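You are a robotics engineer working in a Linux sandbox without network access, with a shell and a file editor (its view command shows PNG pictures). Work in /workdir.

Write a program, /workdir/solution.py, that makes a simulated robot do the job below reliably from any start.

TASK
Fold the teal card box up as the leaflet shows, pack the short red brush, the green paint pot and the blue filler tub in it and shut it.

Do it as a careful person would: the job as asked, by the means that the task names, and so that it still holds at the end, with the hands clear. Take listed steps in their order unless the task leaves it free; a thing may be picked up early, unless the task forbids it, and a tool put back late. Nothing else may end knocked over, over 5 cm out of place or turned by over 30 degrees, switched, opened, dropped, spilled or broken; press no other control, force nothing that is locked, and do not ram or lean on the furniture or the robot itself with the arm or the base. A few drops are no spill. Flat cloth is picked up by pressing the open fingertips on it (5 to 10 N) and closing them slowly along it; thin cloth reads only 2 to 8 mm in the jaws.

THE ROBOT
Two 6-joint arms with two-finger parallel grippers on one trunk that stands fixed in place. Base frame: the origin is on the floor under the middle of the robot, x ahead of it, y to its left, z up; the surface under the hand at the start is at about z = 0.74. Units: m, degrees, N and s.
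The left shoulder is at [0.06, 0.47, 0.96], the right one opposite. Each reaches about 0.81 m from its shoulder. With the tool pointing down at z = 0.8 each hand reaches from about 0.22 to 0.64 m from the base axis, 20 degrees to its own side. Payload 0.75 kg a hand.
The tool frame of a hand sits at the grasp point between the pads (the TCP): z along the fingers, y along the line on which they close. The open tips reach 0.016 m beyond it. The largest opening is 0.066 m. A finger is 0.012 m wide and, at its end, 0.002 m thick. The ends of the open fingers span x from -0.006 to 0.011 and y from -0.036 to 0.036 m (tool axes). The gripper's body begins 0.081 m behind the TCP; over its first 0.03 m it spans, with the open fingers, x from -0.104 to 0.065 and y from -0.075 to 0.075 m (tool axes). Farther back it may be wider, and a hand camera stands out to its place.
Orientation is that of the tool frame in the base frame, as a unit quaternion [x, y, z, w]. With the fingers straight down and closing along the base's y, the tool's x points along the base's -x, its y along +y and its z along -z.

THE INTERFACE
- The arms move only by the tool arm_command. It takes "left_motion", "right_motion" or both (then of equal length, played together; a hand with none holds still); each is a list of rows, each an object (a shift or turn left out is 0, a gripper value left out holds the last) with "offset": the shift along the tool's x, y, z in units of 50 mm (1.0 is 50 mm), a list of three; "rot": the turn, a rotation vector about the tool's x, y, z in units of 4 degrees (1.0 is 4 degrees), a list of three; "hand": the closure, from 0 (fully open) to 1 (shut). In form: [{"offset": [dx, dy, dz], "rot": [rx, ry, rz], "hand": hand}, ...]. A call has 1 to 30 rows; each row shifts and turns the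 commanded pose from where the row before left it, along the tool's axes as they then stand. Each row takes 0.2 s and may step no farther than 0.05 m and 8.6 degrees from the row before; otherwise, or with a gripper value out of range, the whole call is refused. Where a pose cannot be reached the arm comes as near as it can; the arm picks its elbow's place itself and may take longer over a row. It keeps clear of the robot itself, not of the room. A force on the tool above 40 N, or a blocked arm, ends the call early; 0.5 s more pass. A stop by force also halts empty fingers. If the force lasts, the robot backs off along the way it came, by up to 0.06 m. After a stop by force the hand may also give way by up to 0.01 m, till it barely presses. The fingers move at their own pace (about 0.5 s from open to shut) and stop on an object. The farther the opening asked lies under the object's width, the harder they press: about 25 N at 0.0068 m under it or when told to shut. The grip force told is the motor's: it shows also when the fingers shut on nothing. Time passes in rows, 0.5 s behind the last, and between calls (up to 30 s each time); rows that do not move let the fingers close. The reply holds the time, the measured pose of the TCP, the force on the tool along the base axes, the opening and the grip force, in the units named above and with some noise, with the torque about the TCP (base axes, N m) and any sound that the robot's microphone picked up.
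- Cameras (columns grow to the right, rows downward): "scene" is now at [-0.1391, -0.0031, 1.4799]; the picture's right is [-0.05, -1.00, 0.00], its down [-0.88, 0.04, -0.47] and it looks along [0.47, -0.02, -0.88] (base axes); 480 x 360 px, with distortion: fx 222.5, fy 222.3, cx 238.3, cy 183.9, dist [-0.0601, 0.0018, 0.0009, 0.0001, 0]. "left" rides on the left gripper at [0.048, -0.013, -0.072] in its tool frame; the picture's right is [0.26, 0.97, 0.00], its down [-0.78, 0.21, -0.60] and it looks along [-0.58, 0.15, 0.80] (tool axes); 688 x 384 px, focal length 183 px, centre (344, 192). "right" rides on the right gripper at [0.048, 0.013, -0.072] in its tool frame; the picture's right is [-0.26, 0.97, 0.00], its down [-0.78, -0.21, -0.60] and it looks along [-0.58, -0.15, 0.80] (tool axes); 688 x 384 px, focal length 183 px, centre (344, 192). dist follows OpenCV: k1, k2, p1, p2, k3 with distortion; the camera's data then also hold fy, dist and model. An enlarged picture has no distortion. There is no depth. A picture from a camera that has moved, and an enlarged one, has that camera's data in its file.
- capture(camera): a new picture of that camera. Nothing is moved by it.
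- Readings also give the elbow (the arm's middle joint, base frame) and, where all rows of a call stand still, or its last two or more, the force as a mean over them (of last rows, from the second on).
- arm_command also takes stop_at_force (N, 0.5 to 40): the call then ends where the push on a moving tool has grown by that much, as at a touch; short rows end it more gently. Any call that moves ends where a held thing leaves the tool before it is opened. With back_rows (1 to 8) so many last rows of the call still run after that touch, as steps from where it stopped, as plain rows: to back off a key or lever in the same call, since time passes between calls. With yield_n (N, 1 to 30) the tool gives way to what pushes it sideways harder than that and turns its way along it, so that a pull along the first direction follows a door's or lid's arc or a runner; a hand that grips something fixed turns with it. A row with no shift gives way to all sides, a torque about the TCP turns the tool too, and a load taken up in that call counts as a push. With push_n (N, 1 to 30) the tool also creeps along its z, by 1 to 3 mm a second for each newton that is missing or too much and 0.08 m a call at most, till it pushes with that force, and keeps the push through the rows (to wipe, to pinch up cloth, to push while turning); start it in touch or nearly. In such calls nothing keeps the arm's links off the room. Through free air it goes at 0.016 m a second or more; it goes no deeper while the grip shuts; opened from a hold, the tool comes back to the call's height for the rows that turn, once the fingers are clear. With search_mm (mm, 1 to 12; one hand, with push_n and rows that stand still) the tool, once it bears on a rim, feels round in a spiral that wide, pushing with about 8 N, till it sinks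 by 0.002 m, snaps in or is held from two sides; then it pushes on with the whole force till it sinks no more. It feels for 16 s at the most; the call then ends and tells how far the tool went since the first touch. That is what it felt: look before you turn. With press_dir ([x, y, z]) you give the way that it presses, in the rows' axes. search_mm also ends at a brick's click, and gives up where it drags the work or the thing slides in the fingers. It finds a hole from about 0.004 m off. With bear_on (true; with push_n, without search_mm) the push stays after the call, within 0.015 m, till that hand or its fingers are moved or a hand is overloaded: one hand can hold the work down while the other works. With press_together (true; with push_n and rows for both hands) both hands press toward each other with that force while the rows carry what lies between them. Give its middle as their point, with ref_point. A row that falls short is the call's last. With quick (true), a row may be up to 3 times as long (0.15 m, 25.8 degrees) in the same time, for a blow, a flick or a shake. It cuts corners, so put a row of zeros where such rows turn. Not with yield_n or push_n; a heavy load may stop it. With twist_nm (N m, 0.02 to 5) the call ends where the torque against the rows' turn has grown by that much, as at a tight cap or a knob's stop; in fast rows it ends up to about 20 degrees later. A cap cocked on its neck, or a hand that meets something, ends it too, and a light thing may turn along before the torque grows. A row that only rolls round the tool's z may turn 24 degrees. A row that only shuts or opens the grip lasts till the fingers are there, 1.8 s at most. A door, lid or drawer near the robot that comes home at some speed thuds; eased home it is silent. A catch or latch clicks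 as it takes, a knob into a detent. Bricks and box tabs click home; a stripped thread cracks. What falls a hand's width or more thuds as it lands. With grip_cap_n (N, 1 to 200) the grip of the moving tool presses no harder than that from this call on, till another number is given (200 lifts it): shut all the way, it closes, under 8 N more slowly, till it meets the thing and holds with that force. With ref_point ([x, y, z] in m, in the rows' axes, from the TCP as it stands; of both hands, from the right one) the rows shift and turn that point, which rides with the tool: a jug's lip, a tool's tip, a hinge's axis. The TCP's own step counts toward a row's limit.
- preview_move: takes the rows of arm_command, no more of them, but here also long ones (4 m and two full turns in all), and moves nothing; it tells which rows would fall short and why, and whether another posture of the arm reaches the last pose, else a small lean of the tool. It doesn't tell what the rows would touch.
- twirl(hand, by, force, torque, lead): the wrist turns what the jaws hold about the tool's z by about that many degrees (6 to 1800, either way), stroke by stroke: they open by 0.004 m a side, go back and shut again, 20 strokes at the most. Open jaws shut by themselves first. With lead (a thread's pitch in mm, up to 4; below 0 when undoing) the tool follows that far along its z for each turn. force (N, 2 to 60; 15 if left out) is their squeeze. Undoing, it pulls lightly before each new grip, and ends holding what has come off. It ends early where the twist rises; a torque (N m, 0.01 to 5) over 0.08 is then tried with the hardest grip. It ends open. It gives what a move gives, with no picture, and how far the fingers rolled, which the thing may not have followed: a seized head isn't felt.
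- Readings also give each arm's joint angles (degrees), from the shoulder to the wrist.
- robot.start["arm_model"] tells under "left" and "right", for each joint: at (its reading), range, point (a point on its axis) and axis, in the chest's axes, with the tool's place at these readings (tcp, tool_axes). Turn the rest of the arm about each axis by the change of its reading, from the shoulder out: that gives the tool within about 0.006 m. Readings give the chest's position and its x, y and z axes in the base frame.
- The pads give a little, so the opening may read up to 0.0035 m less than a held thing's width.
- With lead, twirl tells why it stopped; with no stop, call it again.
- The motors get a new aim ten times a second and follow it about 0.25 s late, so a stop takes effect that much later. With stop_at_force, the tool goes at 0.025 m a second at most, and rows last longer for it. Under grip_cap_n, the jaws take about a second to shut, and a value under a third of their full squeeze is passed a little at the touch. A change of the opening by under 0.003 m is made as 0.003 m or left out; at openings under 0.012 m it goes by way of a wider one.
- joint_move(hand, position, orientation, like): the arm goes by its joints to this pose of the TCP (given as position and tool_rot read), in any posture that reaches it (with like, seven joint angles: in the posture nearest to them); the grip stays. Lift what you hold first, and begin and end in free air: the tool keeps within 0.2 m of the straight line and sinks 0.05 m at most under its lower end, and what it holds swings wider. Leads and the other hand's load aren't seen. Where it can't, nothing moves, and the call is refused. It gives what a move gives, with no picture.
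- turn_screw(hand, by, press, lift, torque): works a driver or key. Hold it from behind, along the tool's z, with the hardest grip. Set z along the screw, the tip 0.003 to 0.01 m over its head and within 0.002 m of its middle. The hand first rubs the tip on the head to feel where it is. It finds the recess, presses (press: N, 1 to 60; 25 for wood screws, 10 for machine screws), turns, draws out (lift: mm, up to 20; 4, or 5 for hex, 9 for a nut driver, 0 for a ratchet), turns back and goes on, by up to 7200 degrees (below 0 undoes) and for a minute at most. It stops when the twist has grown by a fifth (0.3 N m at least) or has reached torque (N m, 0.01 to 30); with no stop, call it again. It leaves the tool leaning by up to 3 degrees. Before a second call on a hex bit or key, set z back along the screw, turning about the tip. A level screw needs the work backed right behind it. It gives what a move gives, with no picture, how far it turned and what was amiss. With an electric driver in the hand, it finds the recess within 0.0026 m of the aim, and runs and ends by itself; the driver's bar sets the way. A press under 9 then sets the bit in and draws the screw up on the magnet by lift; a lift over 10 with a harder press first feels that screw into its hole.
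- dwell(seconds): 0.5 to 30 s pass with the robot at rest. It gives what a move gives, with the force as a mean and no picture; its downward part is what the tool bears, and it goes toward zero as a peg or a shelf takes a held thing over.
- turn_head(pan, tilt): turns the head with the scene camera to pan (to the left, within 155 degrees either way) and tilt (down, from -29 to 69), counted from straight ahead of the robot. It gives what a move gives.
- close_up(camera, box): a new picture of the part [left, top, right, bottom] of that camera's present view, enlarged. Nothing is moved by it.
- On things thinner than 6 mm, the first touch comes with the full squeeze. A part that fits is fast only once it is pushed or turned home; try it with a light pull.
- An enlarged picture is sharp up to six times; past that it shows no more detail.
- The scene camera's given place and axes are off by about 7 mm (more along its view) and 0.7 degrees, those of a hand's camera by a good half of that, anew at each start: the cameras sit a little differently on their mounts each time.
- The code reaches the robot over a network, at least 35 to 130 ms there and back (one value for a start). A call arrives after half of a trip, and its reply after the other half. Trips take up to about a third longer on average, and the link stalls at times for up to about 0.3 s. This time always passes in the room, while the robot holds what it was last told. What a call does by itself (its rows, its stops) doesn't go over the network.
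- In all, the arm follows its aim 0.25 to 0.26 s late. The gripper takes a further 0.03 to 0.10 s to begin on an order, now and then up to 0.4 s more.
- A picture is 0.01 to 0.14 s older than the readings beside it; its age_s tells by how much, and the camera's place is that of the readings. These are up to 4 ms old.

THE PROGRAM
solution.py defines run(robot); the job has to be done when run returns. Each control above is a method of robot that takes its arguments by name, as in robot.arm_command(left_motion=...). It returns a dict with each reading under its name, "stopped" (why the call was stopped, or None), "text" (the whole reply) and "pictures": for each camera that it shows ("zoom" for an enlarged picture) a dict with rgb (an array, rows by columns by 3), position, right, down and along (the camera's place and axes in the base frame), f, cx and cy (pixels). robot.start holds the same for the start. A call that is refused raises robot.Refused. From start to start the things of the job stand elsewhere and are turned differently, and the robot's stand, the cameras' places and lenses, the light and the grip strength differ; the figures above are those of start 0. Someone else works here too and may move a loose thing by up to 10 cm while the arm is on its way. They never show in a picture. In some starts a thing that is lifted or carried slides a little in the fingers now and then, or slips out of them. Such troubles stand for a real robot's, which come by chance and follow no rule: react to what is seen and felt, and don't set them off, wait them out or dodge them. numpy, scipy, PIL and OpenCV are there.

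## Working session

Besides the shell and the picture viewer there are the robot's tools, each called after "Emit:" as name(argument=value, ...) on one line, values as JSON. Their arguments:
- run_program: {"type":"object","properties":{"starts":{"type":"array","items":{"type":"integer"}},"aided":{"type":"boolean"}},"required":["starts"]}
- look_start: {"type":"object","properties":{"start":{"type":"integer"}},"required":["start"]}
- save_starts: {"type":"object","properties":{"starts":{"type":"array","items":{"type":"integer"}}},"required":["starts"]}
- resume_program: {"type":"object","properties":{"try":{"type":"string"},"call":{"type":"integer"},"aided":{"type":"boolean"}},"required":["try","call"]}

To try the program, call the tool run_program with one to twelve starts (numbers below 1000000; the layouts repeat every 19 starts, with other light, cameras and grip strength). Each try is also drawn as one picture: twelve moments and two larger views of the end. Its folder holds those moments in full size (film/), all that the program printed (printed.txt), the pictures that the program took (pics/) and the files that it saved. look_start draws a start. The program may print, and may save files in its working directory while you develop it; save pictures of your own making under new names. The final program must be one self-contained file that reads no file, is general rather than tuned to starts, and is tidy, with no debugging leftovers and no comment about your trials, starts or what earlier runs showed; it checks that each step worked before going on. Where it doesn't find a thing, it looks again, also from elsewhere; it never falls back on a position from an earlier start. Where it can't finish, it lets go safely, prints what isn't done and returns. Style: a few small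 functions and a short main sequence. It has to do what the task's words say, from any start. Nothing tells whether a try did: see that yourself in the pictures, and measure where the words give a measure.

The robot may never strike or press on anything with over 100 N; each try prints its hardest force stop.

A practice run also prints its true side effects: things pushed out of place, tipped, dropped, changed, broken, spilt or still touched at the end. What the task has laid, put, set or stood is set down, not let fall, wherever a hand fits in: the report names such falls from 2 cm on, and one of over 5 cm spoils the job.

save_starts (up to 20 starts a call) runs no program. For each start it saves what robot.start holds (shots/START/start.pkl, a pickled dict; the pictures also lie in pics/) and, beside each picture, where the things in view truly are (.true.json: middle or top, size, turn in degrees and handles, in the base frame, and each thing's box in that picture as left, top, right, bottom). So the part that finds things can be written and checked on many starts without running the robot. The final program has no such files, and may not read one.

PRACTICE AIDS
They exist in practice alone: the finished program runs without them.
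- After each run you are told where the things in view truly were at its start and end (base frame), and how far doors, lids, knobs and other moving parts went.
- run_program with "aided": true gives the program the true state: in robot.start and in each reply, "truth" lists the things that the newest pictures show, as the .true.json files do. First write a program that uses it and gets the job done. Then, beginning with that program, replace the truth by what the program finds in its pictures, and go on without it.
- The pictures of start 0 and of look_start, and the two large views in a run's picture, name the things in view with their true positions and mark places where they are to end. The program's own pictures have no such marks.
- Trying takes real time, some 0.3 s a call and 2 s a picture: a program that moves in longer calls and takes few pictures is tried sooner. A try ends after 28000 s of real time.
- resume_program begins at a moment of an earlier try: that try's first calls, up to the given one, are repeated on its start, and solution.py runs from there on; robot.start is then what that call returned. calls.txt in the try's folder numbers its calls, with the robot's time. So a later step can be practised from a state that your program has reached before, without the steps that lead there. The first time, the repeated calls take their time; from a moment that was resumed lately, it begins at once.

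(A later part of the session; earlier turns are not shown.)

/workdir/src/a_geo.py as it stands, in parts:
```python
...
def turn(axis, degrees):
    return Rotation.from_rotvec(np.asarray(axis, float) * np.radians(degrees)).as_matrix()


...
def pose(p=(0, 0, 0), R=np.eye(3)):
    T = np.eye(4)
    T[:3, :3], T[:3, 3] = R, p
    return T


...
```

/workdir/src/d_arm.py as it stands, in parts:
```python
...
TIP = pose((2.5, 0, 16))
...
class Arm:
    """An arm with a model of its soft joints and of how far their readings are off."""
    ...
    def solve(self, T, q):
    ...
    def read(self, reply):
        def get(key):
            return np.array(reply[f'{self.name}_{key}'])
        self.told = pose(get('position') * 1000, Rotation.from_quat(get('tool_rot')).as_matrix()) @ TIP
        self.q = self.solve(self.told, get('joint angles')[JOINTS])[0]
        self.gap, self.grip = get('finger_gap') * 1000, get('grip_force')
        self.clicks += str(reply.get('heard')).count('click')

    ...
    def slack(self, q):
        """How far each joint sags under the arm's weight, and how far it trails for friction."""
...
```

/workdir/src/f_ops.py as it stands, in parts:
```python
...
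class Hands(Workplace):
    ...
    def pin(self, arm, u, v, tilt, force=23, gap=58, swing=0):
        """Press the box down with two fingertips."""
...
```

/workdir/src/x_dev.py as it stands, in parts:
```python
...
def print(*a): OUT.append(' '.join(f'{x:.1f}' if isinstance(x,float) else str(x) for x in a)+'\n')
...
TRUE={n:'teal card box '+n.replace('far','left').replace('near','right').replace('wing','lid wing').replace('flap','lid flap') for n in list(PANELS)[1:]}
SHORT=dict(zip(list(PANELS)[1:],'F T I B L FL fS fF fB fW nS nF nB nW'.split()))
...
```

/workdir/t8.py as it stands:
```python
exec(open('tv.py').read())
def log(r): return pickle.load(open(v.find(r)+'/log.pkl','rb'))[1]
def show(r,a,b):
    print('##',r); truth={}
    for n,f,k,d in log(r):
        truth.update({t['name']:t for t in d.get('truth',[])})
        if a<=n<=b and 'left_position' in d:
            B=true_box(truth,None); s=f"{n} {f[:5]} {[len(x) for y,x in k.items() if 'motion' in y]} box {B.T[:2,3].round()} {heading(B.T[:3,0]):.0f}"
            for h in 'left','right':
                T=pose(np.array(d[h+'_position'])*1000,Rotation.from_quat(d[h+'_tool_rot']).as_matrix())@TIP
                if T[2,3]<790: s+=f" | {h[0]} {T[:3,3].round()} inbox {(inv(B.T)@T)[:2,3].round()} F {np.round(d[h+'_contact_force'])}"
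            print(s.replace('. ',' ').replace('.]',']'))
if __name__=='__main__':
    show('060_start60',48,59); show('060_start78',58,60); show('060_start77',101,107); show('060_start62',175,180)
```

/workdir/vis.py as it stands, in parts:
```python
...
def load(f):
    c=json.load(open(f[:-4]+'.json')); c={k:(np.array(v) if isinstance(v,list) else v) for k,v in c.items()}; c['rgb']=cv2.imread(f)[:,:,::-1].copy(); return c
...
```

```bash
cd /workdir && cat tv.py | head -30; cat > t10.py <<'E'
exec(open('tv.py').read())
import glob
class RB: pass
def data(run):
    st,log=pickle.load(open(run+'/log.pkl','rb')); out={}
    rb=RB(); rb.start=st
    for c in st['pictures'].values(): c.setdefault('rgb',np.zeros((8,8,3),np.uint8))
    for h in 'left','right':
        a=Arm(rb,h); C=None; lead=np.zeros(6); rows=[]
        for n,f,k,d in log:
            if f=='joint_move' and k['hand']==h:
                C=pose(np.array(k['position'])*1000,Rotation.from_quat(k['orientation']).as_matrix()); a.read(d); qc=a.solve(C@TIP,a.q)[0]; continue
            if f!='arm_command': continue
            if d.get('stopped'): C=None
            if C is None or h+'_motion' not in k: continue
            for r in k[h+'_motion']:
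                C=C@pose(np.array(r['offset'])*50,turn(np.array(r['rot'])*4,1)); q=a.solve(C@TIP,qc)[0]
                lead=np.clip(lead+(q-qc)*3,-1,1); qc=q
            a.read(d)
            if a.told[2,3]>795 and a.grip<1 and abs(a.q-qc).max()<4:
                sag,play=a.slack(a.q); rows.append((a.q-qc,sag,play*lead,n))
        out[h]=rows
    return out
if __name__=='__main__':
  for run in sorted(glob.glob('runs/061_*')):
    for h,rows in data(run).items():
        if len(rows)<8: continue
        e,s,p=(np.array([r[i] for r in rows]) for i in range(3)); txt=''
        for j in range(6):
            A=np.c_[np.ones(len(e)),-p[:,j]]; x=np.linalg.lstsq(A,e[:,j]-s[:,j],rcond=None)[0]; txt+=f' | {x[0]:5.2f} {x[1]:4.2f} {np.std(e[:,j]-s[:,j]-A@x):4.2f}'
        print(run[-2:],h[0],len(rows),txt)
E
python3 t10.py
```

```text
import sys,pickle,glob,json,cv2,time,numpy as np,importlib.machinery
exec(''.join(open(f).read() for f in sorted(glob.glob('/workdir/src/*.py'))).replace('def print(*a)','def print_(*a)'))
v=importlib.machinery.SourceFileLoader('v','v').load_module()
def shots(run):
    st,log=pickle.load(open(v.find(run)+'/log.pkl','rb')); truth={t['name']:t for t in st.get('truth',[])}; T={}
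    for n,f,k,d in log:
        fresh=[t['name'] for t in d.get('truth',[])]; truth.update({t['name']:t for t in d.get('truth',[])}); T[n]=(dict(truth),fresh)
    for (n,f,k,d),fn in v.pictures(v.find(run)):
        data=dict(list(d['pictures'].values())[0]); data['rgb']=cv2.imread(fn)[...,::-1]
        yield n,f,k['camera'],d.get('tag',''),data,T[n]
def draw(pic,box,data,name='pics/m.png',s=2):
    im=cv2.resize(np.ascontiguousarray(data['rgb'][...,::-1]),None,fx=s,fy=s,interpolation=cv2.INTER_CUBIC); e=box.edges(pic.T[:3,3]); ok,f,n=teal_ends(pic,pic.T,e,2)
    for p,o in zip(pic.pixel(e[0]),ok): cv2.circle(im,tuple(((p+.5)*s).astype(int).tolist()),1,(0,0,255) if o else (0,255,255),-1)
    if name: cv2.imwrite(name,im)
    return im
64 l 83  |  0.08 1.13 0.48 |  0.18 1.13 0.33 | -0.13 0.93 0.54 | -0.02 0.39 0.41 |  0.12 0.65 0.40 | -0.01 1.13 0.45
64 r 52  |  0.04 0.93 0.31 | -0.15 1.09 0.30 |  0.07 1.10 0.28 |  0.02 0.75 0.31 |  0.14 0.80 0.31 |  0.15 0.86 0.38
65 l 86  |  0.02 1.00 0.48 | -0.02 1.06 0.20 |  0.05 0.74 0.36 | -0.04 0.41 0.31 | -0.04 0.31 0.31 | -0.03 0.92 0.35
65 r 51  |  0.01 1.13 0.25 | -0.07 1.14 0.19 | -0.02 0.57 0.32 |  0.01 0.21 0.25 |  0.03 0.19 0.28 |  0.04 0.56 0.38
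67 l 81  |  0.06 0.63 0.49 |  0.17 1.08 0.23 |  0.04 0.79 0.40 |  0.09 0.34 0.36 | -0.09 0.42 0.33 | -0.08 0.83 0.35
67 r 50  | -0.07 0.86 0.21 | -0.16 1.14 0.22 |  0.34 1.08 0.36 |  0.07 0.52 0.31 | -0.13 0.79 0.27 | -0.19 0.68 0.42
68 l 79  |  0.03 0.76 0.48 |  0.03 1.21 0.27 |  0.19 0.82 0.43 |  0.20 0.18 0.35 | -0.09 0.55 0.34 | -0.20 0.70 0.33
68 r 48  | -0.10 0.73 0.18 | -0.01 1.19 0.23 |  0.02 0.84 0.23 |  0.08 0.20 0.17 |  0.01 0.27 0.27 | -0.11 0.75 0.31
69 l 85  | -0.16 0.68 0.50 | -0.02 1.23 0.33 |  0.07 0.86 0.50 |  0.05 0.56 0.30 | -0.02 0.19 0.29 | -0.30 0.95 0.31
69 r 51  | -0.01 0.86 0.17 |  0.05 1.16 0.18 |  0.03 0.76 0.30 |  0.11 0.05 0.28 | -0.07 0.71 0.28 | -0.20 0.37 0.39
76 l 65  |  0.08 0.88 0.20 | -0.09 1.05 0.22 |  0.27 0.99 0.38 | -0.04 0.35 0.16 | -0.20 0.51 0.29 |  0.01 0.70 0.23
76 r 50  |  0.01 0.84 0.19 | -0.14 1.18 0.22 |  0.23 0.83 0.30 | -0.01 0.26 0.24 | -0.16 0.17 0.27 | -0.00 0.64 0.30
79 l 15  |  0.14 0.96 0.40 | -0.31 1.29 0.30 |  0.35 -0.04 0.78 |  0.05 0.65 0.20 | -0.26 -0.07 0.42 |  0.04 1.10 0.47
79 r 10  |  0.05 1.44 0.29 | -0.04 1.21 0.18 | -0.27 0.13 0.19 | -0.00 0.19 0.15 | -0.12 1.06 0.27 | -0.05 0.18 0.33
80 l 72  | -0.03 0.68 0.52 |  0.25 1.20 0.27 | -0.27 0.68 0.49 |  0.12 0.62 0.33 | -0.09 0.51 0.42 | -0.14 0.91 0.31
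80 r 52  |  0.14 0.96 0.17 | -0.23 1.11 0.20 |  0.15 0.99 0.32 | -0.07 0.42 0.22 |  0.03 0.55 0.25 |  0.02 0.76 0.30
81 l 80  | -0.10 0.46 0.30 | -0.20 1.02 0.25 |  0.37 1.04 0.47 | -0.06 0.07 0.16 |  0.08 0.36 0.31 |  0.02 0.57 0.29
81 r 64  | -0.14 0.24 0.25 | -0.08 1.12 0.24 |  0.81 1.12 0.46 |  0.25 0.49 0.42 | -0.72 0.89 0.26 | -0.56 1.09 0.57
85 l 88  |  0.07 0.84 0.20 |  0.04 1.11 0.17 |  0.12 0.69 0.35 | -0.08 0.29 0.19 | -0.05 0.43 0.25 |  0.11 0.84 0.28
85 r 49  |  0.04 0.95 0.19 | -0.12 1.12 0.13 |  0.17 0.89 0.22 | -0.02 0.48 0.24 | -0.12 0.69 0.19 |  0.07 1.03 0.29
```

```bash
cd /workdir && cat > t11.py <<'E'
exec(open('t10.py').read().split("if __name__")[0])
for run in 'runs/061_start81','runs/061_start67':
  rows=data(run)['right']
  for e,s,p,n in rows[::3]: print(n,(e-s+p).round(1),p.round(1))
  st,log=pickle.load(open(run+'/log.pkl','rb'))
  for n,f,k,d in log:
    if f=='joint_move' and k['hand']=='right': print(n,k,d['text'][:900])
E
python3 t11.py
```

```text
7 [ 0.4 -0.3  0.2 -0.5 -0.2  0.7] [ 0.3  0.4  0.5  0.2 -0.2 -0.4]
55 [-0.2  0.1  0.4  0.2 -0.6 -0.7] [ 0.3  0.4  0.5 -0.2 -0.2 -0.4]
71 [ 0.1  0.1  0.4  0.1 -0.4 -0.1] [-0.3 -0.4  0.5  0.2  0.2  0.4]
86 [ 0.   0.4  0.1  1.  -0.8 -0.6] [ 0.3  0.6 -0.5  0.2 -0.2  0.4]
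95 [ 0.1 -0.2  0.4  0.1 -0.5 -0.3] [ 0.3  0.7 -0.5  0.2  0.2  0.4]
144 [-0.4  0.1  0.6 -0.2 -0.9 -0.2] [-0.3 -0.4  0.5 -0.2 -0.2  0.4]
192 [ 0.2 -0.2  0.9 -0.8 -0.8  1. ] [ 0.2 -0.6 -0.5  0.2  0.2 -0.4]
203 [ 0.2 -0.3  1.1  0.1 -0.8  0.2] [ 0.2 -0.7 -0.5  0.1  0.2  0.4]
222 [-0.2  0.1  0.9 -0.1 -0.6 -0.1] [-0.3 -0.4  0.5 -0.2  0.2  0.4]
236 [-0.2  0.1  0.6  0.9 -0.5 -1. ] [-0.3  0.6  0.5  0.2 -0.2 -0.4]
259 [-1.  -0.2  1.1  0.2 -0.8 -1.1] [-0.3 -0.4  0.5 -0.2  0.2  0.4]
288 [-0.6 -0.2  1.   0.1 -0.9 -0.8] [-0.3 -0.4  0.5 -0.2  0.2  0.4]
323 [ 0.3 -0.2  1.3  0.6 -1.2 -0.6] [ 0.3  0.7  0.5  0.2 -0.2 -0.4]
349 [-0.3 -0.2  1.1 -0.  -0.7 -0.4] [-0.3 -0.4  0.5 -0.2  0.2  0.4]
382 [-0.2  0.   0.5  0.1 -0.7 -0.4] [-0.3 -0.7 -0.5 -0.2  0.2  0.4]
388 [-0.4 -0.3  1.1  0.2 -1.  -0.7] [-0.3 -0.4  0.5 -0.2  0.2  0.4]
422 [ 0.1 -0.2  1.1  0.3 -1.2 -0.3] [ 0.3  0.6  0.5  0.2 -0.2 -0.4]
455 [-1.  -0.2  1.1  0.2 -1.  -1.3] [-0.3 -0.4  0.5 -0.2  0.2 -0.4]
477 [-0.4 -0.3  1.3  0.3 -0.7 -1.2] [ 0.3 -0.5 -0.5 -0.2  0.2  0.4]
491 [ 0.1 -0.8  2.   0.3 -1.1 -1. ] [ 0.3  0.7 -0.5 -0.2  0.2  0.4]
513 [-0.2 -0.4  1.3  0.8 -0.7 -1.4] [ 0.3  0.6 -0.5 -0.2  0.2  0.4]
518 [-0.7  0.2  0.8  0.1 -1.  -1.1] [-0.3 -0.4  0.5 -0.2  0.2 -0.4]
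3 {'hand': 'right', 'position': [np.float64(0.30249628182746185), np.float64(-0.42000076855361657), np.float64(0.9460008534382711)], 'like': [np.float64(11.645176822656527), np.float64(-16.469134421975042), np.float64(0.0), np.float64(129.83044850673664), np.float64(0.012863799917866672), np.float64(66.68880775955422), np.float64(11.591992672598325)], 'orientation': [np.float64(4.242041133422266e-08), np.float64(0.9999999999999561), np.float64(3.2096266512215246e-08), np.float64(2.916302006818362e-07)]} time_s: 4.5
left_position: [0.3027, 0.4207, 0.945]
left_tool_rot: [-0.001, 1.0, 0.0, -0.001]
left_contact_force: [2.4, -0.2, 3.2]
left_moment: [0.02, -0.06, -0.09]
left_finger_gap: 0.066
left_grip_force: 0.1
left_joint angles: [11.4, -16.3, 0.0, 129.8, 0.0, 66.6, 11.5]
left_elbow: [0.0339, 0.4748, 1.2649]
right_position: [0.3004, -0.4201, 0.9437]
right_tool_rot: [-0.001, 1.0, -0.003, -0.003]
right_contact_force: [-2.6, 1.0, 0.4]
right_moment: [-0.05, -0.08, -0.03]
right_finger_gap: 0.066
right_grip_force: 0.1
right_joint angles: [11.9, -16.4, 0.0, 130.2, -0.3, 66.6, 11.9]
right_elbow: [0.033, -0.476, 1.265]
chest position: [0.0002, -0.0, 0.9601]
chest axes: [[1.0, 0.0, 0.0], [0.0, 1.0, 0.0], [0.0, 0.0, 1.0]]
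head pan, tilt: [2.2, 48.9]
7 [ 0.2 -0.3 -0.  -0.5  0.1  0.5] [ 0.3  0.5  0.5  0.2 -0.2 -0.4]
60 [-0.1  0.1 -0.1 -0.2 -0.  -0.4] [-0.3  0.5  0.5 -0.2 -0.2 -0.4]
76 [-0.1 -0.1  0.2 -0.  -0.4 -0.2] [ 0.2  0.7  0.5 -0.2 -0.2 -0.3]
85 [-0.1 -0.2 -0.2  0.1  0.6 -0.4] [-0.3 -0.4  0.5 -0.2 -0.2 -0.4]
156 [-0.1 -0.1  0.   0.1  0.1 -0.1] [ 0.3 -0.7 -0.5  0.2  0.2 -0.4]
167 [ 0.  -0.3  0.7 -0.3 -0.3  0.2] [ 0.3 -0.7 -0.5 -0.2  0.2  0.3]
186 [ 0.1  0.1 -0.1 -0.3  0.3  0.2] [-0.3 -0.4  0.5 -0.2  0.2  0.4]
200 [-0.4 -0.3  0.2  0.  -0.1 -0.3] [-0.3  0.6  0.5  0.2 -0.2 -0.4]
247 [-0.   0.2 -0.2 -0.1  0.1  0.4] [-0.3 -0.7 -0.5 -0.2  0.2  0.4]
292 [-0.1 -0.1  0.5 -0.1 -0.3 -0.5] [-0.3 -0.7 -0.5 -0.2  0.2  0.4]
298 [-0.2 -0.   0.3 -0.3 -0.1 -0.2] [-0.3 -0.4  0.5 -0.2  0.2  0.4]
332 [-0.1 -0.2  0.6  0.5 -0.3 -0.6] [ 0.3  0.6  0.5  0.2 -0.2 -0.4]
356 [-0.6 -0.2  0.2  0.2  0.1 -0.9] [-0.3 -0.4  0.5 -0.2  0.2 -0.4]
378 [ 0.1 -0.6  0.8 -0.2 -0.2 -0. ] [ 0.3 -0.5 -0.5 -0.2  0.2  0.4]
434 [-0.1 -0.4  0.6  0.6 -0.3 -0.8] [ 0.3  0.7 -0.5 -0.2 -0.2  0.4]
452 [-0.5 -0.8  0.3  1.1 -0.3 -0.5] [ 0.3  0.8 -0.5  0.2 -0.2 -0.4]
458 [-0.  -0.2  0.8  0.4 -0.4 -0.5] [-0.3 -0.7  0.5 -0.2  0.2  0.4]
3 {'hand': 'right', 'position': [np.float64(0.3024964766162826), np.float64(-0.42000072874756905), np.float64(0.9460008095774366)], 'like': [np.float64(11.655380290456577), np.float64(-16.383552172317188), np.float64(0.0), np.float64(129.75379798532904), np.float64(0.009446242174278231), np.float64(66.67788698441916), np.float64(11.606433351465292)], 'orientation': [np.float64(3.2089455535931066e-08), np.float64(0.9999999999999586), np.float64(3.680280225048546e-08), np.float64(2.838243577308045e-07)]} time_s: 4.6
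left_position: [0.3008, 0.4211, 0.9435]
left_tool_rot: [-0.001, 1.0, 0.0, -0.004]
left_contact_force: [-1.8, 1.2, 0.5]
left_moment: [-0.04, -0.11, -0.07]
left_finger_gap: 0.066
left_grip_force: 0.0
left_joint angles: [11.4, -16.3, 0.0, 130.1, 0.1, 66.7, 11.4]
left_elbow: [0.034, 0.4751, 1.265]
right_position: [0.301, -0.4199, 0.9442]
right_tool_rot: [0.0, 1.0, -0.001, -0.003]
right_contact_force: [-0.4, 0.4, 2.7]
right_moment: [-0.05, 0.06, -0.01]
right_finger_gap: 0.066
right_grip_force: 0.1
right_joint angles: [11.8, -16.3, 0.0, 130.1, 0.0, 66.6, 11.8]
right_elbow: [0.0328, -0.4761, 1.2652]
chest position: [-0.0002, -0.0, 0.9601]
chest axes: [[1.0, 0.0, 0.0], [0.0, 1.0, 0.0], [0.0, 0.0, 1.0]]
head pan, tilt: [6.9, 48.2]
226 {'hand': 'right', 'position': [np.float64(0.3117459770354092), np.float64(-0.4130407143765237), np.float64(0.9458392925572926)], 'like': [np.float64(10.720684276017193), np.float64(-15.832091970369481), np.float64(0.0), np.float64(129.3623925335886), np.float64(2.9284399335350324), np.float64(64.32010686680682), np.float64(13.555369876357618)], 'orientation': [np.float64(0.03576396063768297), np.float64(0.9989084315517696), np.float64(0.026658064405067152), np.float64(0.01386477899085114)]} time_s: 461.3
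left_position: [0.3059, 0.4196, 0.9433]
left_tool_rot: [0.008, 1.0, -0.014, 0.014]
left_contact_force: [1.0, 1.3, 2.7]
left_moment: [0.01, 0.12, -0.1]
left_finger_gap: 0.0303
left_grip_force: 0.1
left_joint angles: [10.6, -16.8, 0.0, 130.6, 1.4, 64.4, 9.0]
left_elbow: [0.031, 0.4751, 1.2641]
right_position: [0.3107, -0.413, 0.9444]
right_tool_rot: [0.036, 0.999, 0.025, 0.013]
right_contact_force: [-0.8, 0.8, 2.6]
right_moment: [0.04, 0.12, -0.08]
right_finger_gap: 0.0398
right_grip_force: 0.0
right_joint angles: [10.9, -15.9, 0.0, 129.6, 2.7, 64.2, 14.0]
right_elbow: [0.036, -0.4748, 1.265]
chest position: [-0.0002, -0.0, 0.9601]
chest axes: [[1.0, 0.0, 0.0], [0.0, 1.0, 0.0], [0.0, 0.0, 1.0]]
head pan, tilt: [0.0, 58.1]
```

```bash
cd /workdir && cat > t12.py <<'E'
exec(open('t8.py').read().split("if __name__")[0])
for r,a,b in ('061_start81',468,497),('061_start85',415,426):
  for n,f,k,d in log(r):
    if a<=n<=b:
        t={x['name']:x for x in d.get('truth',[])}
        print(n,f,d.get('time_s'),{SHORT[m]:round(t[TRUE[m]]['now']) for m in ('back wall','lid','flap') if TRUE[m] in t}, (np.array(d['right_position'])*1000).round() if 'right_position' in d else '', d.get('right_contact_force'))
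E
python3 t12.py; ./v 061_start81 3 0.6 470 479 480 486 495 496; ls runs/061_start81 runs/061_start81/film | head -40
```

```text
468 close_up None {'B': 0, 'FL': 86}  None
469 arm_command 1017.3 {'B': 0, 'FL': 86} [ 299. -422.  943.] [2.5, 1.0, 0.0]
470 arm_command 1020.9 {'L': 0, 'FL': 86} [ 365. -287.  778.] [-4.9, -0.9, 4.9]
471 arm_command 1022.5 {'L': -1, 'FL': 86} [ 365. -287.  778.] [-4.8, -1.0, 3.5]
472 arm_command 1024.4 {'L': -1, 'FL': 86} [ 366. -269.  778.] [-6.5, -5.7, 7.4]
473 arm_command 1026.0 {'L': 0, 'FL': 86} [ 367. -268.  778.] [-5.1, -4.3, 7.6]
474 arm_command 1032.7 {'B': -1, 'L': 12} [347. -79. 964.] [-7.1, -6.5, -0.8]
475 arm_command 1034.1 {'B': -1, 'L': 12} [345. -29. 956.] [-6.7, -8.4, -0.9]
476 dwell 1042.7 {'B': 0, 'L': 12} [346. -28. 956.] [-4.1, -5.7, 0.3]
477 arm_command 1046.6 {'B': 0, 'FL': 86} [ 350. -174.  974.] [1.5, -0.6, -5.6]
478 arm_command 1048.7 {'L': 12, 'FL': 86} [ 350. -174.  974.] [1.0, 0.3, -5.9]
479 arm_command 1052.2 {'B': 0, 'L': 12, 'FL': 86} [ 300. -420.  944.] [7.4, 0.8, 1.7]
480 close_up None {'B': 0, 'L': 12, 'FL': 86}  None
481 close_up None {'B': 0, 'L': 12, 'FL': 86}  None
482 close_up None {'B': 0, 'L': 12, 'FL': 86}  None
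483 arm_command 1056.3 {'B': 0, 'FL': 86} [ 299. -420.  944.] [5.2, 1.3, -0.3]
484 close_up None {'B': 0, 'FL': 86}  None
485 arm_command 1059.4 {'B': -1, 'FL': 86} [ 299. -420.  944.] [4.5, 1.5, -0.4]
486 arm_command 1062.9 {'L': 13, 'FL': 85} [ 373. -282.  779.] [-3.9, -0.4, 5.7]
487 arm_command 1064.5 {'L': 12, 'FL': 84} [ 374. -282.  779.] [-4.2, -0.3, 4.2]
488 arm_command 1066.3 {'L': 12, 'FL': 83} [ 374. -265.  778.] [-5.9, -8.1, 7.9]
489 arm_command 1067.9 {'L': 13, 'FL': 83} [ 374. -262.  778.] [-4.9, -3.5, 5.0]
490 arm_command 1074.6 {'B': -1, 'L': 13} [352. -71. 963.] [-6.8, -6.9, -1.2]
491 arm_command 1076.2 {'B': -1, 'L': 13} [348. -23. 956.] [-7.6, -8.1, -1.7]
492 dwell 1084.8 {'B': -1, 'L': 13} [349. -22. 957.] [-4.8, -5.6, -0.2]
493 arm_command 1088.7 {'B': -1, 'FL': 86} [ 355. -166.  973.] [1.0, -0.4, -5.5]
494 arm_command 1090.7 {'L': 13, 'FL': 86} [ 355. -166.  974.] [1.5, 0.8, -5.2]
495 arm_command 1094.2 {'B': -1, 'L': 13, 'FL': 86} [ 301. -421.  943.] [6.9, 1.9, 0.5]
496 close_up None {'B': -1, 'L': 13, 'FL': 86}  None
497 close_up None {'B': -1, 'L': 13, 'FL': 86}  None
415 arm_command 902.4 {'B': 0, 'FL': 86} [ 300. -417.  943.] [2.4, 1.2, -0.9]
416 arm_command 905.9 {'L': 0, 'FL': 86} [ 360. -281.  782.] [-4.1, -0.8, 3.6]
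417 arm_command 907.5 {'L': -1, 'FL': 86} [ 361. -281.  782.] [-2.4, 0.1, 4.6]
418 arm_command 909.4 {'L': -1, 'FL': 86} [ 359. -259.  781.] [-5.1, -2.4, 3.9]
419 arm_command 911.0 {'L': 1, 'FL': 86} [ 359. -259.  781.] [-5.3, -2.4, 2.7]
420 arm_command 917.8 {'L': 12, 'FL': 86} [348. -80. 958.] [-6.5, -8.7, -1.2]
421 arm_command 919.2 {'L': 11, 'FL': 86} [347. -30. 953.] [-7.0, -9.8, -2.8]
422 dwell 927.9 {'L': 10, 'FL': 86} [347. -29. 953.] [-3.8, -6.9, -0.1]
423 arm_command 931.7 {'L': 0, 'FL': 86} [ 349. -174.  970.] [1.1, -1.0, -5.6]
424 arm_command 933.8 {'L': 0, 'FL': 86} [ 349. -173.  971.] [0.1, -1.3, -5.0]
425 arm_command 937.3 {'B': 42, 'L': 0, 'FL': 86} [ 303. -415.  944.] [7.3, 2.3, 0.2]
426 close_up None {'B': 42, 'L': 0, 'FL': 86}  None
runs/061_start81 3
runs/061_start81:
calls.txt
ck_1.pkl
ck_10.pkl
ck_11.pkl
ck_2.pkl
ck_3.pkl
ck_4.pkl
ck_5.pkl
ck_6.pkl
ck_7.pkl
ck_8.pkl
ck_9.pkl
film
film.png
log.pkl
out.txt
pics
printed.txt
solution.py

runs/061_start81/film:
00_0s.png
01_38s.png
02_76s.png
03_117s.png
04_176s.png
05_249s.png
06_394s.png
07_546s.png
08_721s.png
09_846s.png
10_994s.png
11_1150s.png
```

```bash
cd /workdir && cat > t13.py <<'E'
exec(open('t8.py').read().split("if __name__")[0])
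import re
for run in sorted(glob.glob('runs/061_*')):
    L={n:d for n,f,k,d in log(run[5:])}; s=run[-2:]
    lines=open(run+'/out.txt').read().split('\n'); pin=None
    for l in lines:
        m=re.match(r'\[(\d+)\] \. (pinned|touch|held)',l)
        if m:
            F=np.array(L[int(m[1])]['left_contact_force'])
            if m[2]=='pinned': pin=F
            elif m[2]=='touch' and pin is not None: s+=f'\n   pin {pin.round()} touch {F.round()}'; pin=None
            elif m[2]=='held': s+=f' held {np.linalg.norm(F):.0f}'
    if run[-2:] in('64','76','85','80'): print(s)
E
python3 t13.py; grep -A3 -B3 "STOPPED 1" runs/061_start85/out.txt | cut -c1-330; grep joint_move runs/061_start67/calls.txt | head; grep -B1 joint_move runs/061_start67/calls.txt | cut -c1-60 | head -20
```

```text
64
   pin [-4.  9. 26.] touch [-18.  12.  30.] held 31
   pin [ 4. -4. 27.] touch [ 1.  9. 28.] held 31 held 30
   pin [-3.  2. 28.] touch [17. -5. 27.] held 32 held 30 held 30 held 33
   pin [ 3. -4. 26.] touch [-13.   2.  26.] held 28
   pin [-6.  8. 28.] touch [12. -1. 28.] held 30 held 37
   pin [  9. -12.  27.] touch [-7. 20. 27.] held 35
76
   pin [ 4. -9. 24.] touch [-12.   2.  25.] held 30
   pin [ 3. -2. 28.] touch [ 19. -10.  25.] held 34
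   pin [-0.  1. 26.] touch [19. -6. 25.] held 31
   pin [ 6. -9. 25.] touch [-16.   7.  24.] held 30
   pin [ 10. -14.  22.] touch [ 2. 13. 25.] held 28
   pin [ 3. -5. 24.] touch [ 2.  8. 24.] held 33
80
   pin [-1.  3. 22.] touch [-12.   1.  24.] held 29
   pin [-4.  5. 26.] touch [20. -8. 26.] held 30
   pin [ 5. -8. 24.] touch [-13.   1.  27.] held 31
   pin [-4.  6. 24.] touch [ 20. -12.  24.] held 28
   pin [ 4. -5. 24.] touch [ 2.  9. 27.] held 28
85
   pin [ 3. -2. 25.] touch [-13.   2.  25.]
   pin [ 2. -2. 26.] touch [-13.   2.  26.]
   pin [ 4. -7. 25.] touch [-15.   5.  25.] held 30
   pin [ 0. -1. 25.] touch [13. -3. 26.] held 31 held 32
   pin [ 5. -9. 25.] touch [-17.   6.  24.] held 25 held 29
   pin [  8. -12.  25.] touch [ 8.  7. 27.] held 32 held 31
   pin [-4.  4. 26.] touch [ 2.  8. 25.] held 27
[103] . pinned box [321.1 -67.1  -0. ] [ 0.2 -0.1 -5.9]  | gap 57.6 err [-0.8 -2.9  1.2] F [ -1.   2. -18.]
[106] . touch box [321.1 -67.1   0.1] [ 0.1 -0.1 -5.9] fS=0 | gap 64.7 err [-3.   1.  -0.1] F [-21.  -7.   4.]
[107] . up 17 [41.1 11.5] box [320.2 -67.3  -0.1] [ 0.2  0.1 -6.4] fS=15 | gap 64.7 err [-3.1 -0.2 -2.1] F [-20.  -5.   2.]
STOPPED 108 stopped in row 6 (left hand): the force on the tool passed its limit at 40 N (the readings are from after the stop); the commanded pose is now the measured one
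TEXT 108 stopped in row 6 (left hand): the force on the tool passed its limit at 40 N (the readings are from after the stop); the commanded pose is now the measured one
folding the far side up: a move fell short: stopped in row 6 (left hand): the force on the tool passed its limit at 40 N (the readings are from after the stop); the commanded pose is now the measured one
[113] measured fS=1(0) fF=-3(0) fB=-5(0) at [327.9 -70. ] -6.3
[118] . pinned box [326.3 -67.2   0.1] [ 0.   0.  -6.1]  | gap 57.9 err [-1.7 -2.7  1.4] F [ -2.   4. -18.]
[121] . touch box [326.3 -67.2   0.1] [ 0.   0.  -6.1] fS=0 | gap 64.7 err [-2.8  0.6  0.1] F [-18.  -4.  -1.]
[122] . up 18 [42.1 12.1] box [326.3 -67.2   0.1] [ 0.   0.  -6.2] fS=16 | gap 64.7 err [-2.1  0.6 -1.4] F [-19.  -3.  -3.]
STOPPED 123 stopped in row 6 (left hand): the force on the tool passed its limit at 40 N (the readings are from after the stop); the commanded pose is now the measured one
TEXT 123 stopped in row 6 (left hand): the force on the tool passed its limit at 40 N (the readings are from after the stop); the commanded pose is now the measured one
folding the far side up: a move fell short: stopped in row 6 (left hand): the force on the tool passed its limit at 40 N (the readings are from after the stop); the commanded pose is now the measured one
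[128] measured fS=0(2) fF=-1(0) fB=-5(0) at [333.4 -70.3] -6.0
2 3.8 s joint_move
3 4.6 s joint_move
225 460.5 s joint_move
226 461.3 s joint_move
1 3.0 s arm_command
2 3.8 s joint_move
3 4.6 s joint_move
--
224 459.7 s arm_command
225 460.5 s joint_move
226 461.3 s joint_move
```

```bash
cd /workdir && grep -v "^TEXT" runs/061_start79/out.txt | cut -c1-200 | head -70
```

```text
correction [-1.7 -5.  12.  -0.2  0.1  0.1] edges 315.0 419.0
== 1 locating the hands t 5.6
right mount [ 3.8 -2.9 -7.1] [  -0.4    0.     0.7    2.    -2.7    0.2    1.3 -139.8]
right view FAILED
right mount [ 3.6 -3.1 -6.8] [-0.3 -0.7  0.7  1.2 -1.  -0.7  0.6  0.6]
right view 321 [22.  16.4  5.1  2.4  1.5 -6.8] [ 0.2  0.  -0.  -0.   0.1 -0. ]
right view 203 [-0.5 -0.5 -0.7  0.2 -0.2  0.1] [ 0.1 -0.7 -0.1  0.1 -0.   0.1]
right error [ 0.1  0.5 -0.7  2.  -1.3  5.6 14.   9.4  1.9 -0.3  0.2  0. ]
left mount [ 29.   10.8 -52.1] [  -0.6   -1.8   43.7 -215.6    0.6  168.4   -8.8  197.3]
left view 232 [16.  16.6 -4.3  2.4 -2.  -1.5] [ 0.   0.  -0.1 -0.  -0.  -0. ]
left mount [ 2.1 -1.7  2. ] [ 0.6  0.  -0.7  1.1  0.3 -1.3 -0.2 -0. ]
left view 320 [ 3.1  4.7  1.1 -0.5  0.3 -0.2] [ 0.7  0.9  0.  -0.3  0.3 -0.1]
left error [-0.8 -0.2 -0.1 -2.6  1.2 -1.8  6.9  6.7 -3.6 -0.3  0.1  0. ]
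recentred [-10.4  -8.1] edges 304.6 410.9 [ -8.9 -10.3   0. ]
== 2 laying the blank ready t 36.7
  == 2 putting the red brush aside t 36.7
hand sees red brush [-1.9  0.2 -0.4] yaw 22.9 nod 16.6
[33] . grip box [ 481.8 -206.    -0.4] [ -0.    0.  -27.7]  | gap 22.7 err [-3.2  2.7 -3.2] F [-7.  0.  8.]
[35] . down box [ 481.7 -206.1   -0.4] [ -0.    0.  -27.7]  | gap 22.7 err [-2.6  0.1 -0.9] F [ 3. -0. -4.]
  == 2 putting the green pot aside t 52.6
hand sees green pot [-1.7  2.3  0. ] yaw 0.0 nod 20.0
[42] . grip box [ 481.7 -206.    -0.3] [ -0.1   0.  -27.7]  | gap 40.3 err [-1.8 -1.8 -0.5] F [-4.  1.  2.]
[44] . down box [ 481.7 -206.1   -0.4] [  0.   -0.  -27.7]  | gap 40.3 err [-2.3  0.  -2.3] F [-8.  0.  6.]
[51] . pinned box [ 481.7 -206.2    0.2] [  0.2   0.2 -27.7]  | gap 50.1 err [0.1 1.2 2.2] F [  0.   0. -15.]
[53] look err [-0.3  0.3  0.1] moved [ 20.6 -15.   -3.2]
[53] . hauled box [460.3 -95.7   0.4] [  0.1   0.  -31. ]  | gap 50.1 err [1.7 2.3 1.7] F [  1.   1. -16.]
laying the blank ready: the left hand cannot reach [525.   8. 745.]
[62] . pinned box [460.4 -95.5   0.4] [  0.1   0.  -30.9]  | gap 49.9 err [0.2 0.4 1.4] F [ -1.  -0. -13.]
laying the blank ready: the left hand cannot reach [525.   9. 745.]
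[71] . pinned box [460.1 -95.8   0.4] [  0.1   0.  -31. ]  | gap 49.7 err [ 0.7 -0.6  1.4] F [ -2.  -1. -11.]
laying the blank ready: the left hand cannot reach [525.   8. 745.]
Traceback (most recent call last):
  File "solution.py", line 1543, in run
    try: work(d); print('ALL DONE',d.state())
         ~~~~^^^
  File "solution.py", line 1426, in work
    job.get_ready()
    ~~~~~~~~~~~~~^^
  File "solution.py", line 1315, in get_ready
    self.ensure('laying the blank ready', again, lambda: min(len(self.L.views), len(self.R.views)) >= 4)
    ~~~~~~~~~~~^^^^^^^^^^^^^^^^^^^^^^^^^^^^^^^^^^^^^^^^^^^^^^^^^^^^^^^^^^^^^^^^^^^^^^^^^^^^^^^^^^^^^^^^^
  File "solution.py", line 1510, in ensure
    try: Job.ensure(s,what,act,done,min(tries,TRIES))
         ~~~~~~~~~~^^^^^^^^^^^^^^^^^^^^^^^^^^^^^^^^^^
  File "solution.py", line 738, in ensure
    raise Trouble(what)
<run_path>.Trouble: laying the blank ready

end t 131.7 calls 75
```

```bash
cd /workdir && cat > t14.py <<'E'
exec(open('t8.py').read().split("if __name__")[0])
show('061_start85',106,109); show('061_start85',122,123); show('061_start64',150,153); show('061_start76',131,134); show('060_start77',104,106); show('060_start62',177,180)
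for r,c in ('061_start85',108),('061_start64',152):
  for n,f,k,d in log(r):
    if n==c: print(d['text'])
E
python3 t14.py; cat runs/061_start85/printed.txt | tail -5
```

```text
## 061_start85
106 arm_c [17, 17] box [321 -67] -6 | l [303 -77 746] inbox [-17 -11] F [-13   2  25] | r [ 415 -138  748] inbox [101 -61] F [22  1 -2]
107 arm_c [7, 7] box [320 -67] -6 | l [303 -77 746] inbox [-16 -11] F [-17   6  25] | r [ 412 -139  759] inbox [ 99 -62] F [26  2 -6]
108 arm_c [18, 18] box [325 -66] -7 | l [310 -75 747] inbox [-14 -11] F [ 1 -3  2] | r [ 362 -113  759] inbox [ 41 -42] F [-3 -2  1]
109 arm_c [7, 7] box [325 -67] -7 | l [312 -50 782] inbox [-15  15] F [  6 -11  -5]
## 061_start85
122 arm_c [7, 7] box [326 -67] -6 | l [308 -76 746] inbox [-17 -11] F [-11   0  25] | r [ 419 -139  760] inbox [ 99 -61] F [25  2 -7]
123 arm_c [18, 18] box [330 -66] -6 | l [314 -75 747] inbox [-15 -11] F [ 2 -3  2] | r [ 368 -112  759] inbox [ 42 -41] F [-4 -4  1]
## 061_start64
150 arm_c [3] box [390 -75] -5 | l [418 -26 745] inbox [23 52] F [ 1 -3 25] | r [287 -71 752] inbox [-103   -5] F [0 3 3]
151 arm_c [7, 7] box [390 -75] -5 | l [418 -26 744] inbox [23 52] F [15 -8 26] | r [295 -73 745] inbox [-95  -6] F [-17 -10   5]
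152 arm_c [24, 24] box [394 -75] -5 | l [420 -25 745] inbox [22 52] F [ 2 -1 -1] | r [296 -73 763] inbox [-98  -7] F [-1 -1  3]
153 arm_c [7, 7] box [393 -75] -5 | l [421  -1 782] inbox [22 76] F [ 11 -10  -6]
## 061_start76
131 arm_c [3] box [400 -69] -4 | l [422 -23 740] inbox [19 47] F [-7  5 26] | r [288 -55 753] inbox [-112    5] F [0 2 4]
132 arm_c [7, 7] box [400 -69] -4 | l [422 -23 740] inbox [19 47] F [12 -5 26] | r [297 -57 748] inbox [-103    4] F [-15  -8   9]
133 arm_c [24, 24] box [404 -68] -4 | l [425 -21 741] inbox [18 48] F [-2  2  1] | r [296 -55 764] inbox [-108    5] F [0 2 2]
134 arm_c [7, 7] box [403 -68] -4 | l [426   3 778] inbox [18 73] F [ 10 -10  -5]
## 060_start77
104 arm_c [17, 17] box [335 -64] -7 | l [320 -72 751] inbox [-14  -9] F [-11   1  24] | r [ 425 -139  744] inbox [ 99 -62] F [25  2 -2]
105 arm_c [7, 7] box [334 -65] -7 | l [320 -72 751] inbox [-13  -9] F [-10  -2  25] | r [ 423 -139  758] inbox [ 97 -62] F [24  1 -5]
106 arm_c [18, 18] box [335 -65] -7 | l [321 -72 752] inbox [-13  -9] F [ 2 -3  1] | r [ 413 -140  763] inbox [ 87 -64] F [-5 -6  1]
## 060_start62
177 arm_c [1] box [407 -82] -11 | l [451 -34 757] inbox [34 55] F [ 8 -8 27] | r [308 -58 776] inbox [-102    5] F [-0  0 -5]
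178 arm_c [17, 17] box [407 -82] -11 | l [450 -35 758] inbox [33 54] F [ 24 -14  28] | r [367 -92 756] inbox [-38 -17] F [-1 -4  0]
179 arm_c [7, 7] box [407 -82] -11 | l [450 -34 759] inbox [33 55] F [-6  6  2] | r [370 -89 759] inbox [-35 -14] F [2 2 2]
180 arm_c [7, 7] box [407 -82] -11
time_s: 187.9
left_position: [0.3107, -0.0686, 0.7617]
left_tool_rot: [0.69, 0.664, -0.213, 0.195]
left_contact_force: [1.1, -2.7, 1.9]
left_moment: [0.17, 0.22, -0.08]
left_finger_gap: 0.0581
left_grip_force: 1.4
left_joint angles: [59.0, 48.6, 0.0, 79.7, 40.3, 29.1, -65.1]
left_elbow: [0.196, 0.2441, 1.114]
right_position: [0.3658, -0.1127, 0.7745]
right_tool_rot: [-0.665, 0.734, 0.134, -0.043]
right_contact_force: [-2.9, -2.2, 0.7]
right_moment: [-0.01, 0.03, 0.04]
right_finger_gap: 0.062
right_grip_force: 0.1
right_joint angles: [42.9, 41.4, 0.0, 85.3, 18.0, 59.4, -51.5]
right_elbow: [0.238, -0.304, 1.1461]
left joints allow a turn about the tool's z of: [110.0, -240.0]
right joints allow a turn about the tool's z of: [220.0, -120.0]
chest position: [-0.0, 0.0001, 0.9601]
chest axes: [[1.0, 0.0, 0.0001], [0.0, 1.0, -0.0001], [-0.0001, 0.0001, 1.0]]
head pan, tilt: [0.1, 57.9]
stops so far: 1, the hardest at 40 N
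stopped in row 6 (left hand): the force on the tool passed its limit at 40 N (the readings are from after the stop); the commanded pose is now the measured one
time_s: 276.4
left_position: [0.4212, -0.0187, 0.7601]
left_tool_rot: [0.717, 0.639, -0.212, 0.182]
left_contact_force: [1.9, -1.4, -0.6]
left_moment: [0.01, 0.1, 0.08]
left_finger_gap: 0.0581
left_grip_force: 0.4
left_joint angles: [45.6, 54.8, 0.0, 66.4, 37.4, 44.0, -75.2]
left_elbow: [0.256, 0.2702, 1.084]
right_position: [0.2932, -0.0721, 0.7791]
right_tool_rot: [0.708, -0.7, 0.03, -0.088]
right_contact_force: [-1.2, -0.8, 2.9]
right_moment: [-0.1, 0.04, -0.11]
right_finger_gap: 0.0476
right_grip_force: 0.1
right_joint angles: [62.3, 32.7, 0.0, 100.4, -10.0, 38.8, -20.9]
right_elbow: [0.158, -0.2821, 1.1801]
left joints allow a turn about the tool's z of: [100.0, -250.0]
right joints allow a turn about the tool's z of: [190.0, -150.0]
chest position: [-0.0001, -0.0001, 0.96]
chest axes: [[1.0, 0.0, 0.0], [0.0, 1.0, 0.0], [0.0, 0.0, 1.0]]
head pan, tilt: [-0.1, 58.0]
stops so far: 1, the hardest at 40 N
stopped in row 10 (left hand): the force on the tool passed its limit at 40 N (the readings are from after the stop); the commanded pose is now the measured one
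```

```bash
cd /workdir && cat > t14.py <<'E'
exec(open('t8.py').read().split("if __name__")[0])
for r,c in ('061_start85',108),('061_start64',152),('060_start77',106):
  for n,f,k,d in log(r):
    if n==c:
        print(r)
        for i,(a,b) in enumerate(zip(k['left_motion'],k['right_motion'])):
            if i<12: print(i+1,np.array(a['offset'])*50,np.array(a['rot'])*4,a.get('hand'),'|',np.array(b['offset'])*50,np.array(b['rot'])*4,round(b['hand'],2))
        print(d['time_s']-t0)
    t0=d.get('time_s',0) or t0
E
python3 t14.py
```

```text
061_start85
1 [0. 0. 0.] [0. 0. 0.] None | [0. 0. 0.] [0. 0. 0.] 0.06
2 [-0.  -0.1  0. ] [0. 0. 0.] None | [ 0.4  1.1 -0.7] [-0.1  0.1  0. ] 0.06
3 [-0.  -0.2  0.1] [0. 0. 0.] None | [ 0.5  1.1 -0.7] [-0.1  0.1  0. ] 0.06
4 [-0.1 -0.3  0.1] [0. 0. 0.] None | [ 0.5  1.1 -0.7] [-0.1  0.1  0. ] 0.06
5 [-0.1 -0.3  0.1] [0. 0. 0.] None | [ 0.5  1.  -0.7] [-0.   0.1  0. ] 0.06
6 [0. 0. 0.] [0. 0. 0.] None | [0. 0. 0.] [0. 0. 0.] 0.06
7 [0. 0. 0.] [0. 0. 0.] None | [0. 0. 0.] [0. 0. 0.] 0.06
8 [0. 0. 0.] [0. 0. 0.] None | [0. 0. 0.] [0. 0. 0.] 0.06
9 [0. 0. 0.] [0. 0. 0.] None | [0. 0. 0.] [0. 0. 0.] 0.06
10 [0. 0. 0.] [0. 0. 0.] None | [0. 0. 0.] [0. 0. 0.] 0.06
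11 [0. 0. 0.] [0. 0. 0.] None | [0. 0. 0.] [0. 0. 0.] 0.06
12 [0. 0. 0.] [0. 0. 0.] None | [0. 0. 0.] [0. 0. 0.] 0.06
1.700000000000017
061_start64
1 [-2.9 -6.   3.3] [0.6 0.2 0.6] None | [ -1.8  -2.8 -11.9] [ 0.9 -0.8  0.4] 0.09
2 [ 1.1  2.2 -1.2] [-0.2 -0.1 -0.2] None | [-3.  -4.4 -3. ] [ 0.1 -0.4 -0.2] 0.09
3 [ 1.   2.1 -1.2] [-0.2 -0.1 -0.2] None | [-1.8 -1.7 -2.2] [ 0.  -0.2  0.1] 0.09
4 [ 1.   2.1 -1.1] [-0.2 -0.1 -0.2] None | [-0.8  0.5 -1.4] [-0.2  0.  -0.1] 0.09
5 [ 0.9  1.9 -1.1] [-0.2 -0.1 -0.2] None | [-0.8  0.1 -1.4] [-0.1 -0.  -0.1] 0.09
6 [ 1.3  2.7 -1.5] [-0.3 -0.1 -0.3] None | [-0.7  2.4 -3.4] [ 0.4  0.3 -0.1] 0.13
7 [ 1.2  2.5 -1.4] [-0.3 -0.1 -0.3] None | [-2.4 -0.3 -4.1] [ 0.4 -0.1 -0.1] 0.17
8 [ 1.1  2.2 -1.2] [-0.2 -0.1 -0.2] None | [-0.7 -1.9 -3.3] [ 0.4 -0.   0. ] 0.2
9 [ 0.9  1.8 -1. ] [-0.2 -0.  -0.2] None | [-1.2 -1.6 -3.1] [ 0.4 -0.1 -0.1] 0.24
10 [ 0.1  0.2 -0.1] [-0. -0. -0.] None | [-0.6 -1.8 -2.2] [ 0.8  0.  -0.2] 0.28
11 [ 0.   0.1 -0. ] [-0. -0. -0.] None | [-0.5 -3.2 -1.7] [ 0.8 -0.1 -0.1] 0.33
12 [-0. -0.  0.] [0. 0. 0.] None | [-0.2 -4.2 -1. ] [ 0.9 -0.1 -0. ] 0.37
2.599999999999966
060_start77
1 [0. 0. 0.] [0. 0. 0.] None | [0. 0. 0.] [0. 0. 0.] 0.06
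2 [-0. -0.  0.] [0. 0. 0.] None | [ 0.3  0.8 -0.6] [-0.1  0.1  0. ] 0.06
3 [-0.  -0.1  0. ] [0. 0. 0.] None | [ 0.3  0.8 -0.6] [-0.1  0.1  0. ] 0.06
4 [-0.  -0.1  0.1] [0. 0. 0.] None | [ 0.3  0.8 -0.6] [-0.   0.1  0. ] 0.06
5 [-0.1 -0.2  0.1] [0. 0. 0.] None | [ 0.3  0.8 -0.5] [-0.   0.1  0. ] 0.06
6 [0. 0. 0.] [0. 0. 0.] None | [0. 0. 0.] [0. 0. 0.] 0.06
7 [0. 0. 0.] [0. 0. 0.] None | [0. 0. 0.] [0. 0. 0.] 0.06
8 [0. 0. 0.] [0. 0. 0.] None | [0. 0. 0.] [0. 0. 0.] 0.06
9 [0. 0. 0.] [0. 0. 0.] None | [0. 0. 0.] [0. 0. 0.] 0.06
10 [0. 0. 0.] [0. 0. 0.] None | [0. 0. 0.] [0. 0. 0.] 0.06
11 [0. 0. 0.] [0. 0. 0.] None | [0. 0. 0.] [0. 0. 0.] 0.06
12 [0. 0. 0.] [0. 0. 0.] None | [0. 0. 0.] [0. 0. 0.] 0.06
2.200000000000017
```

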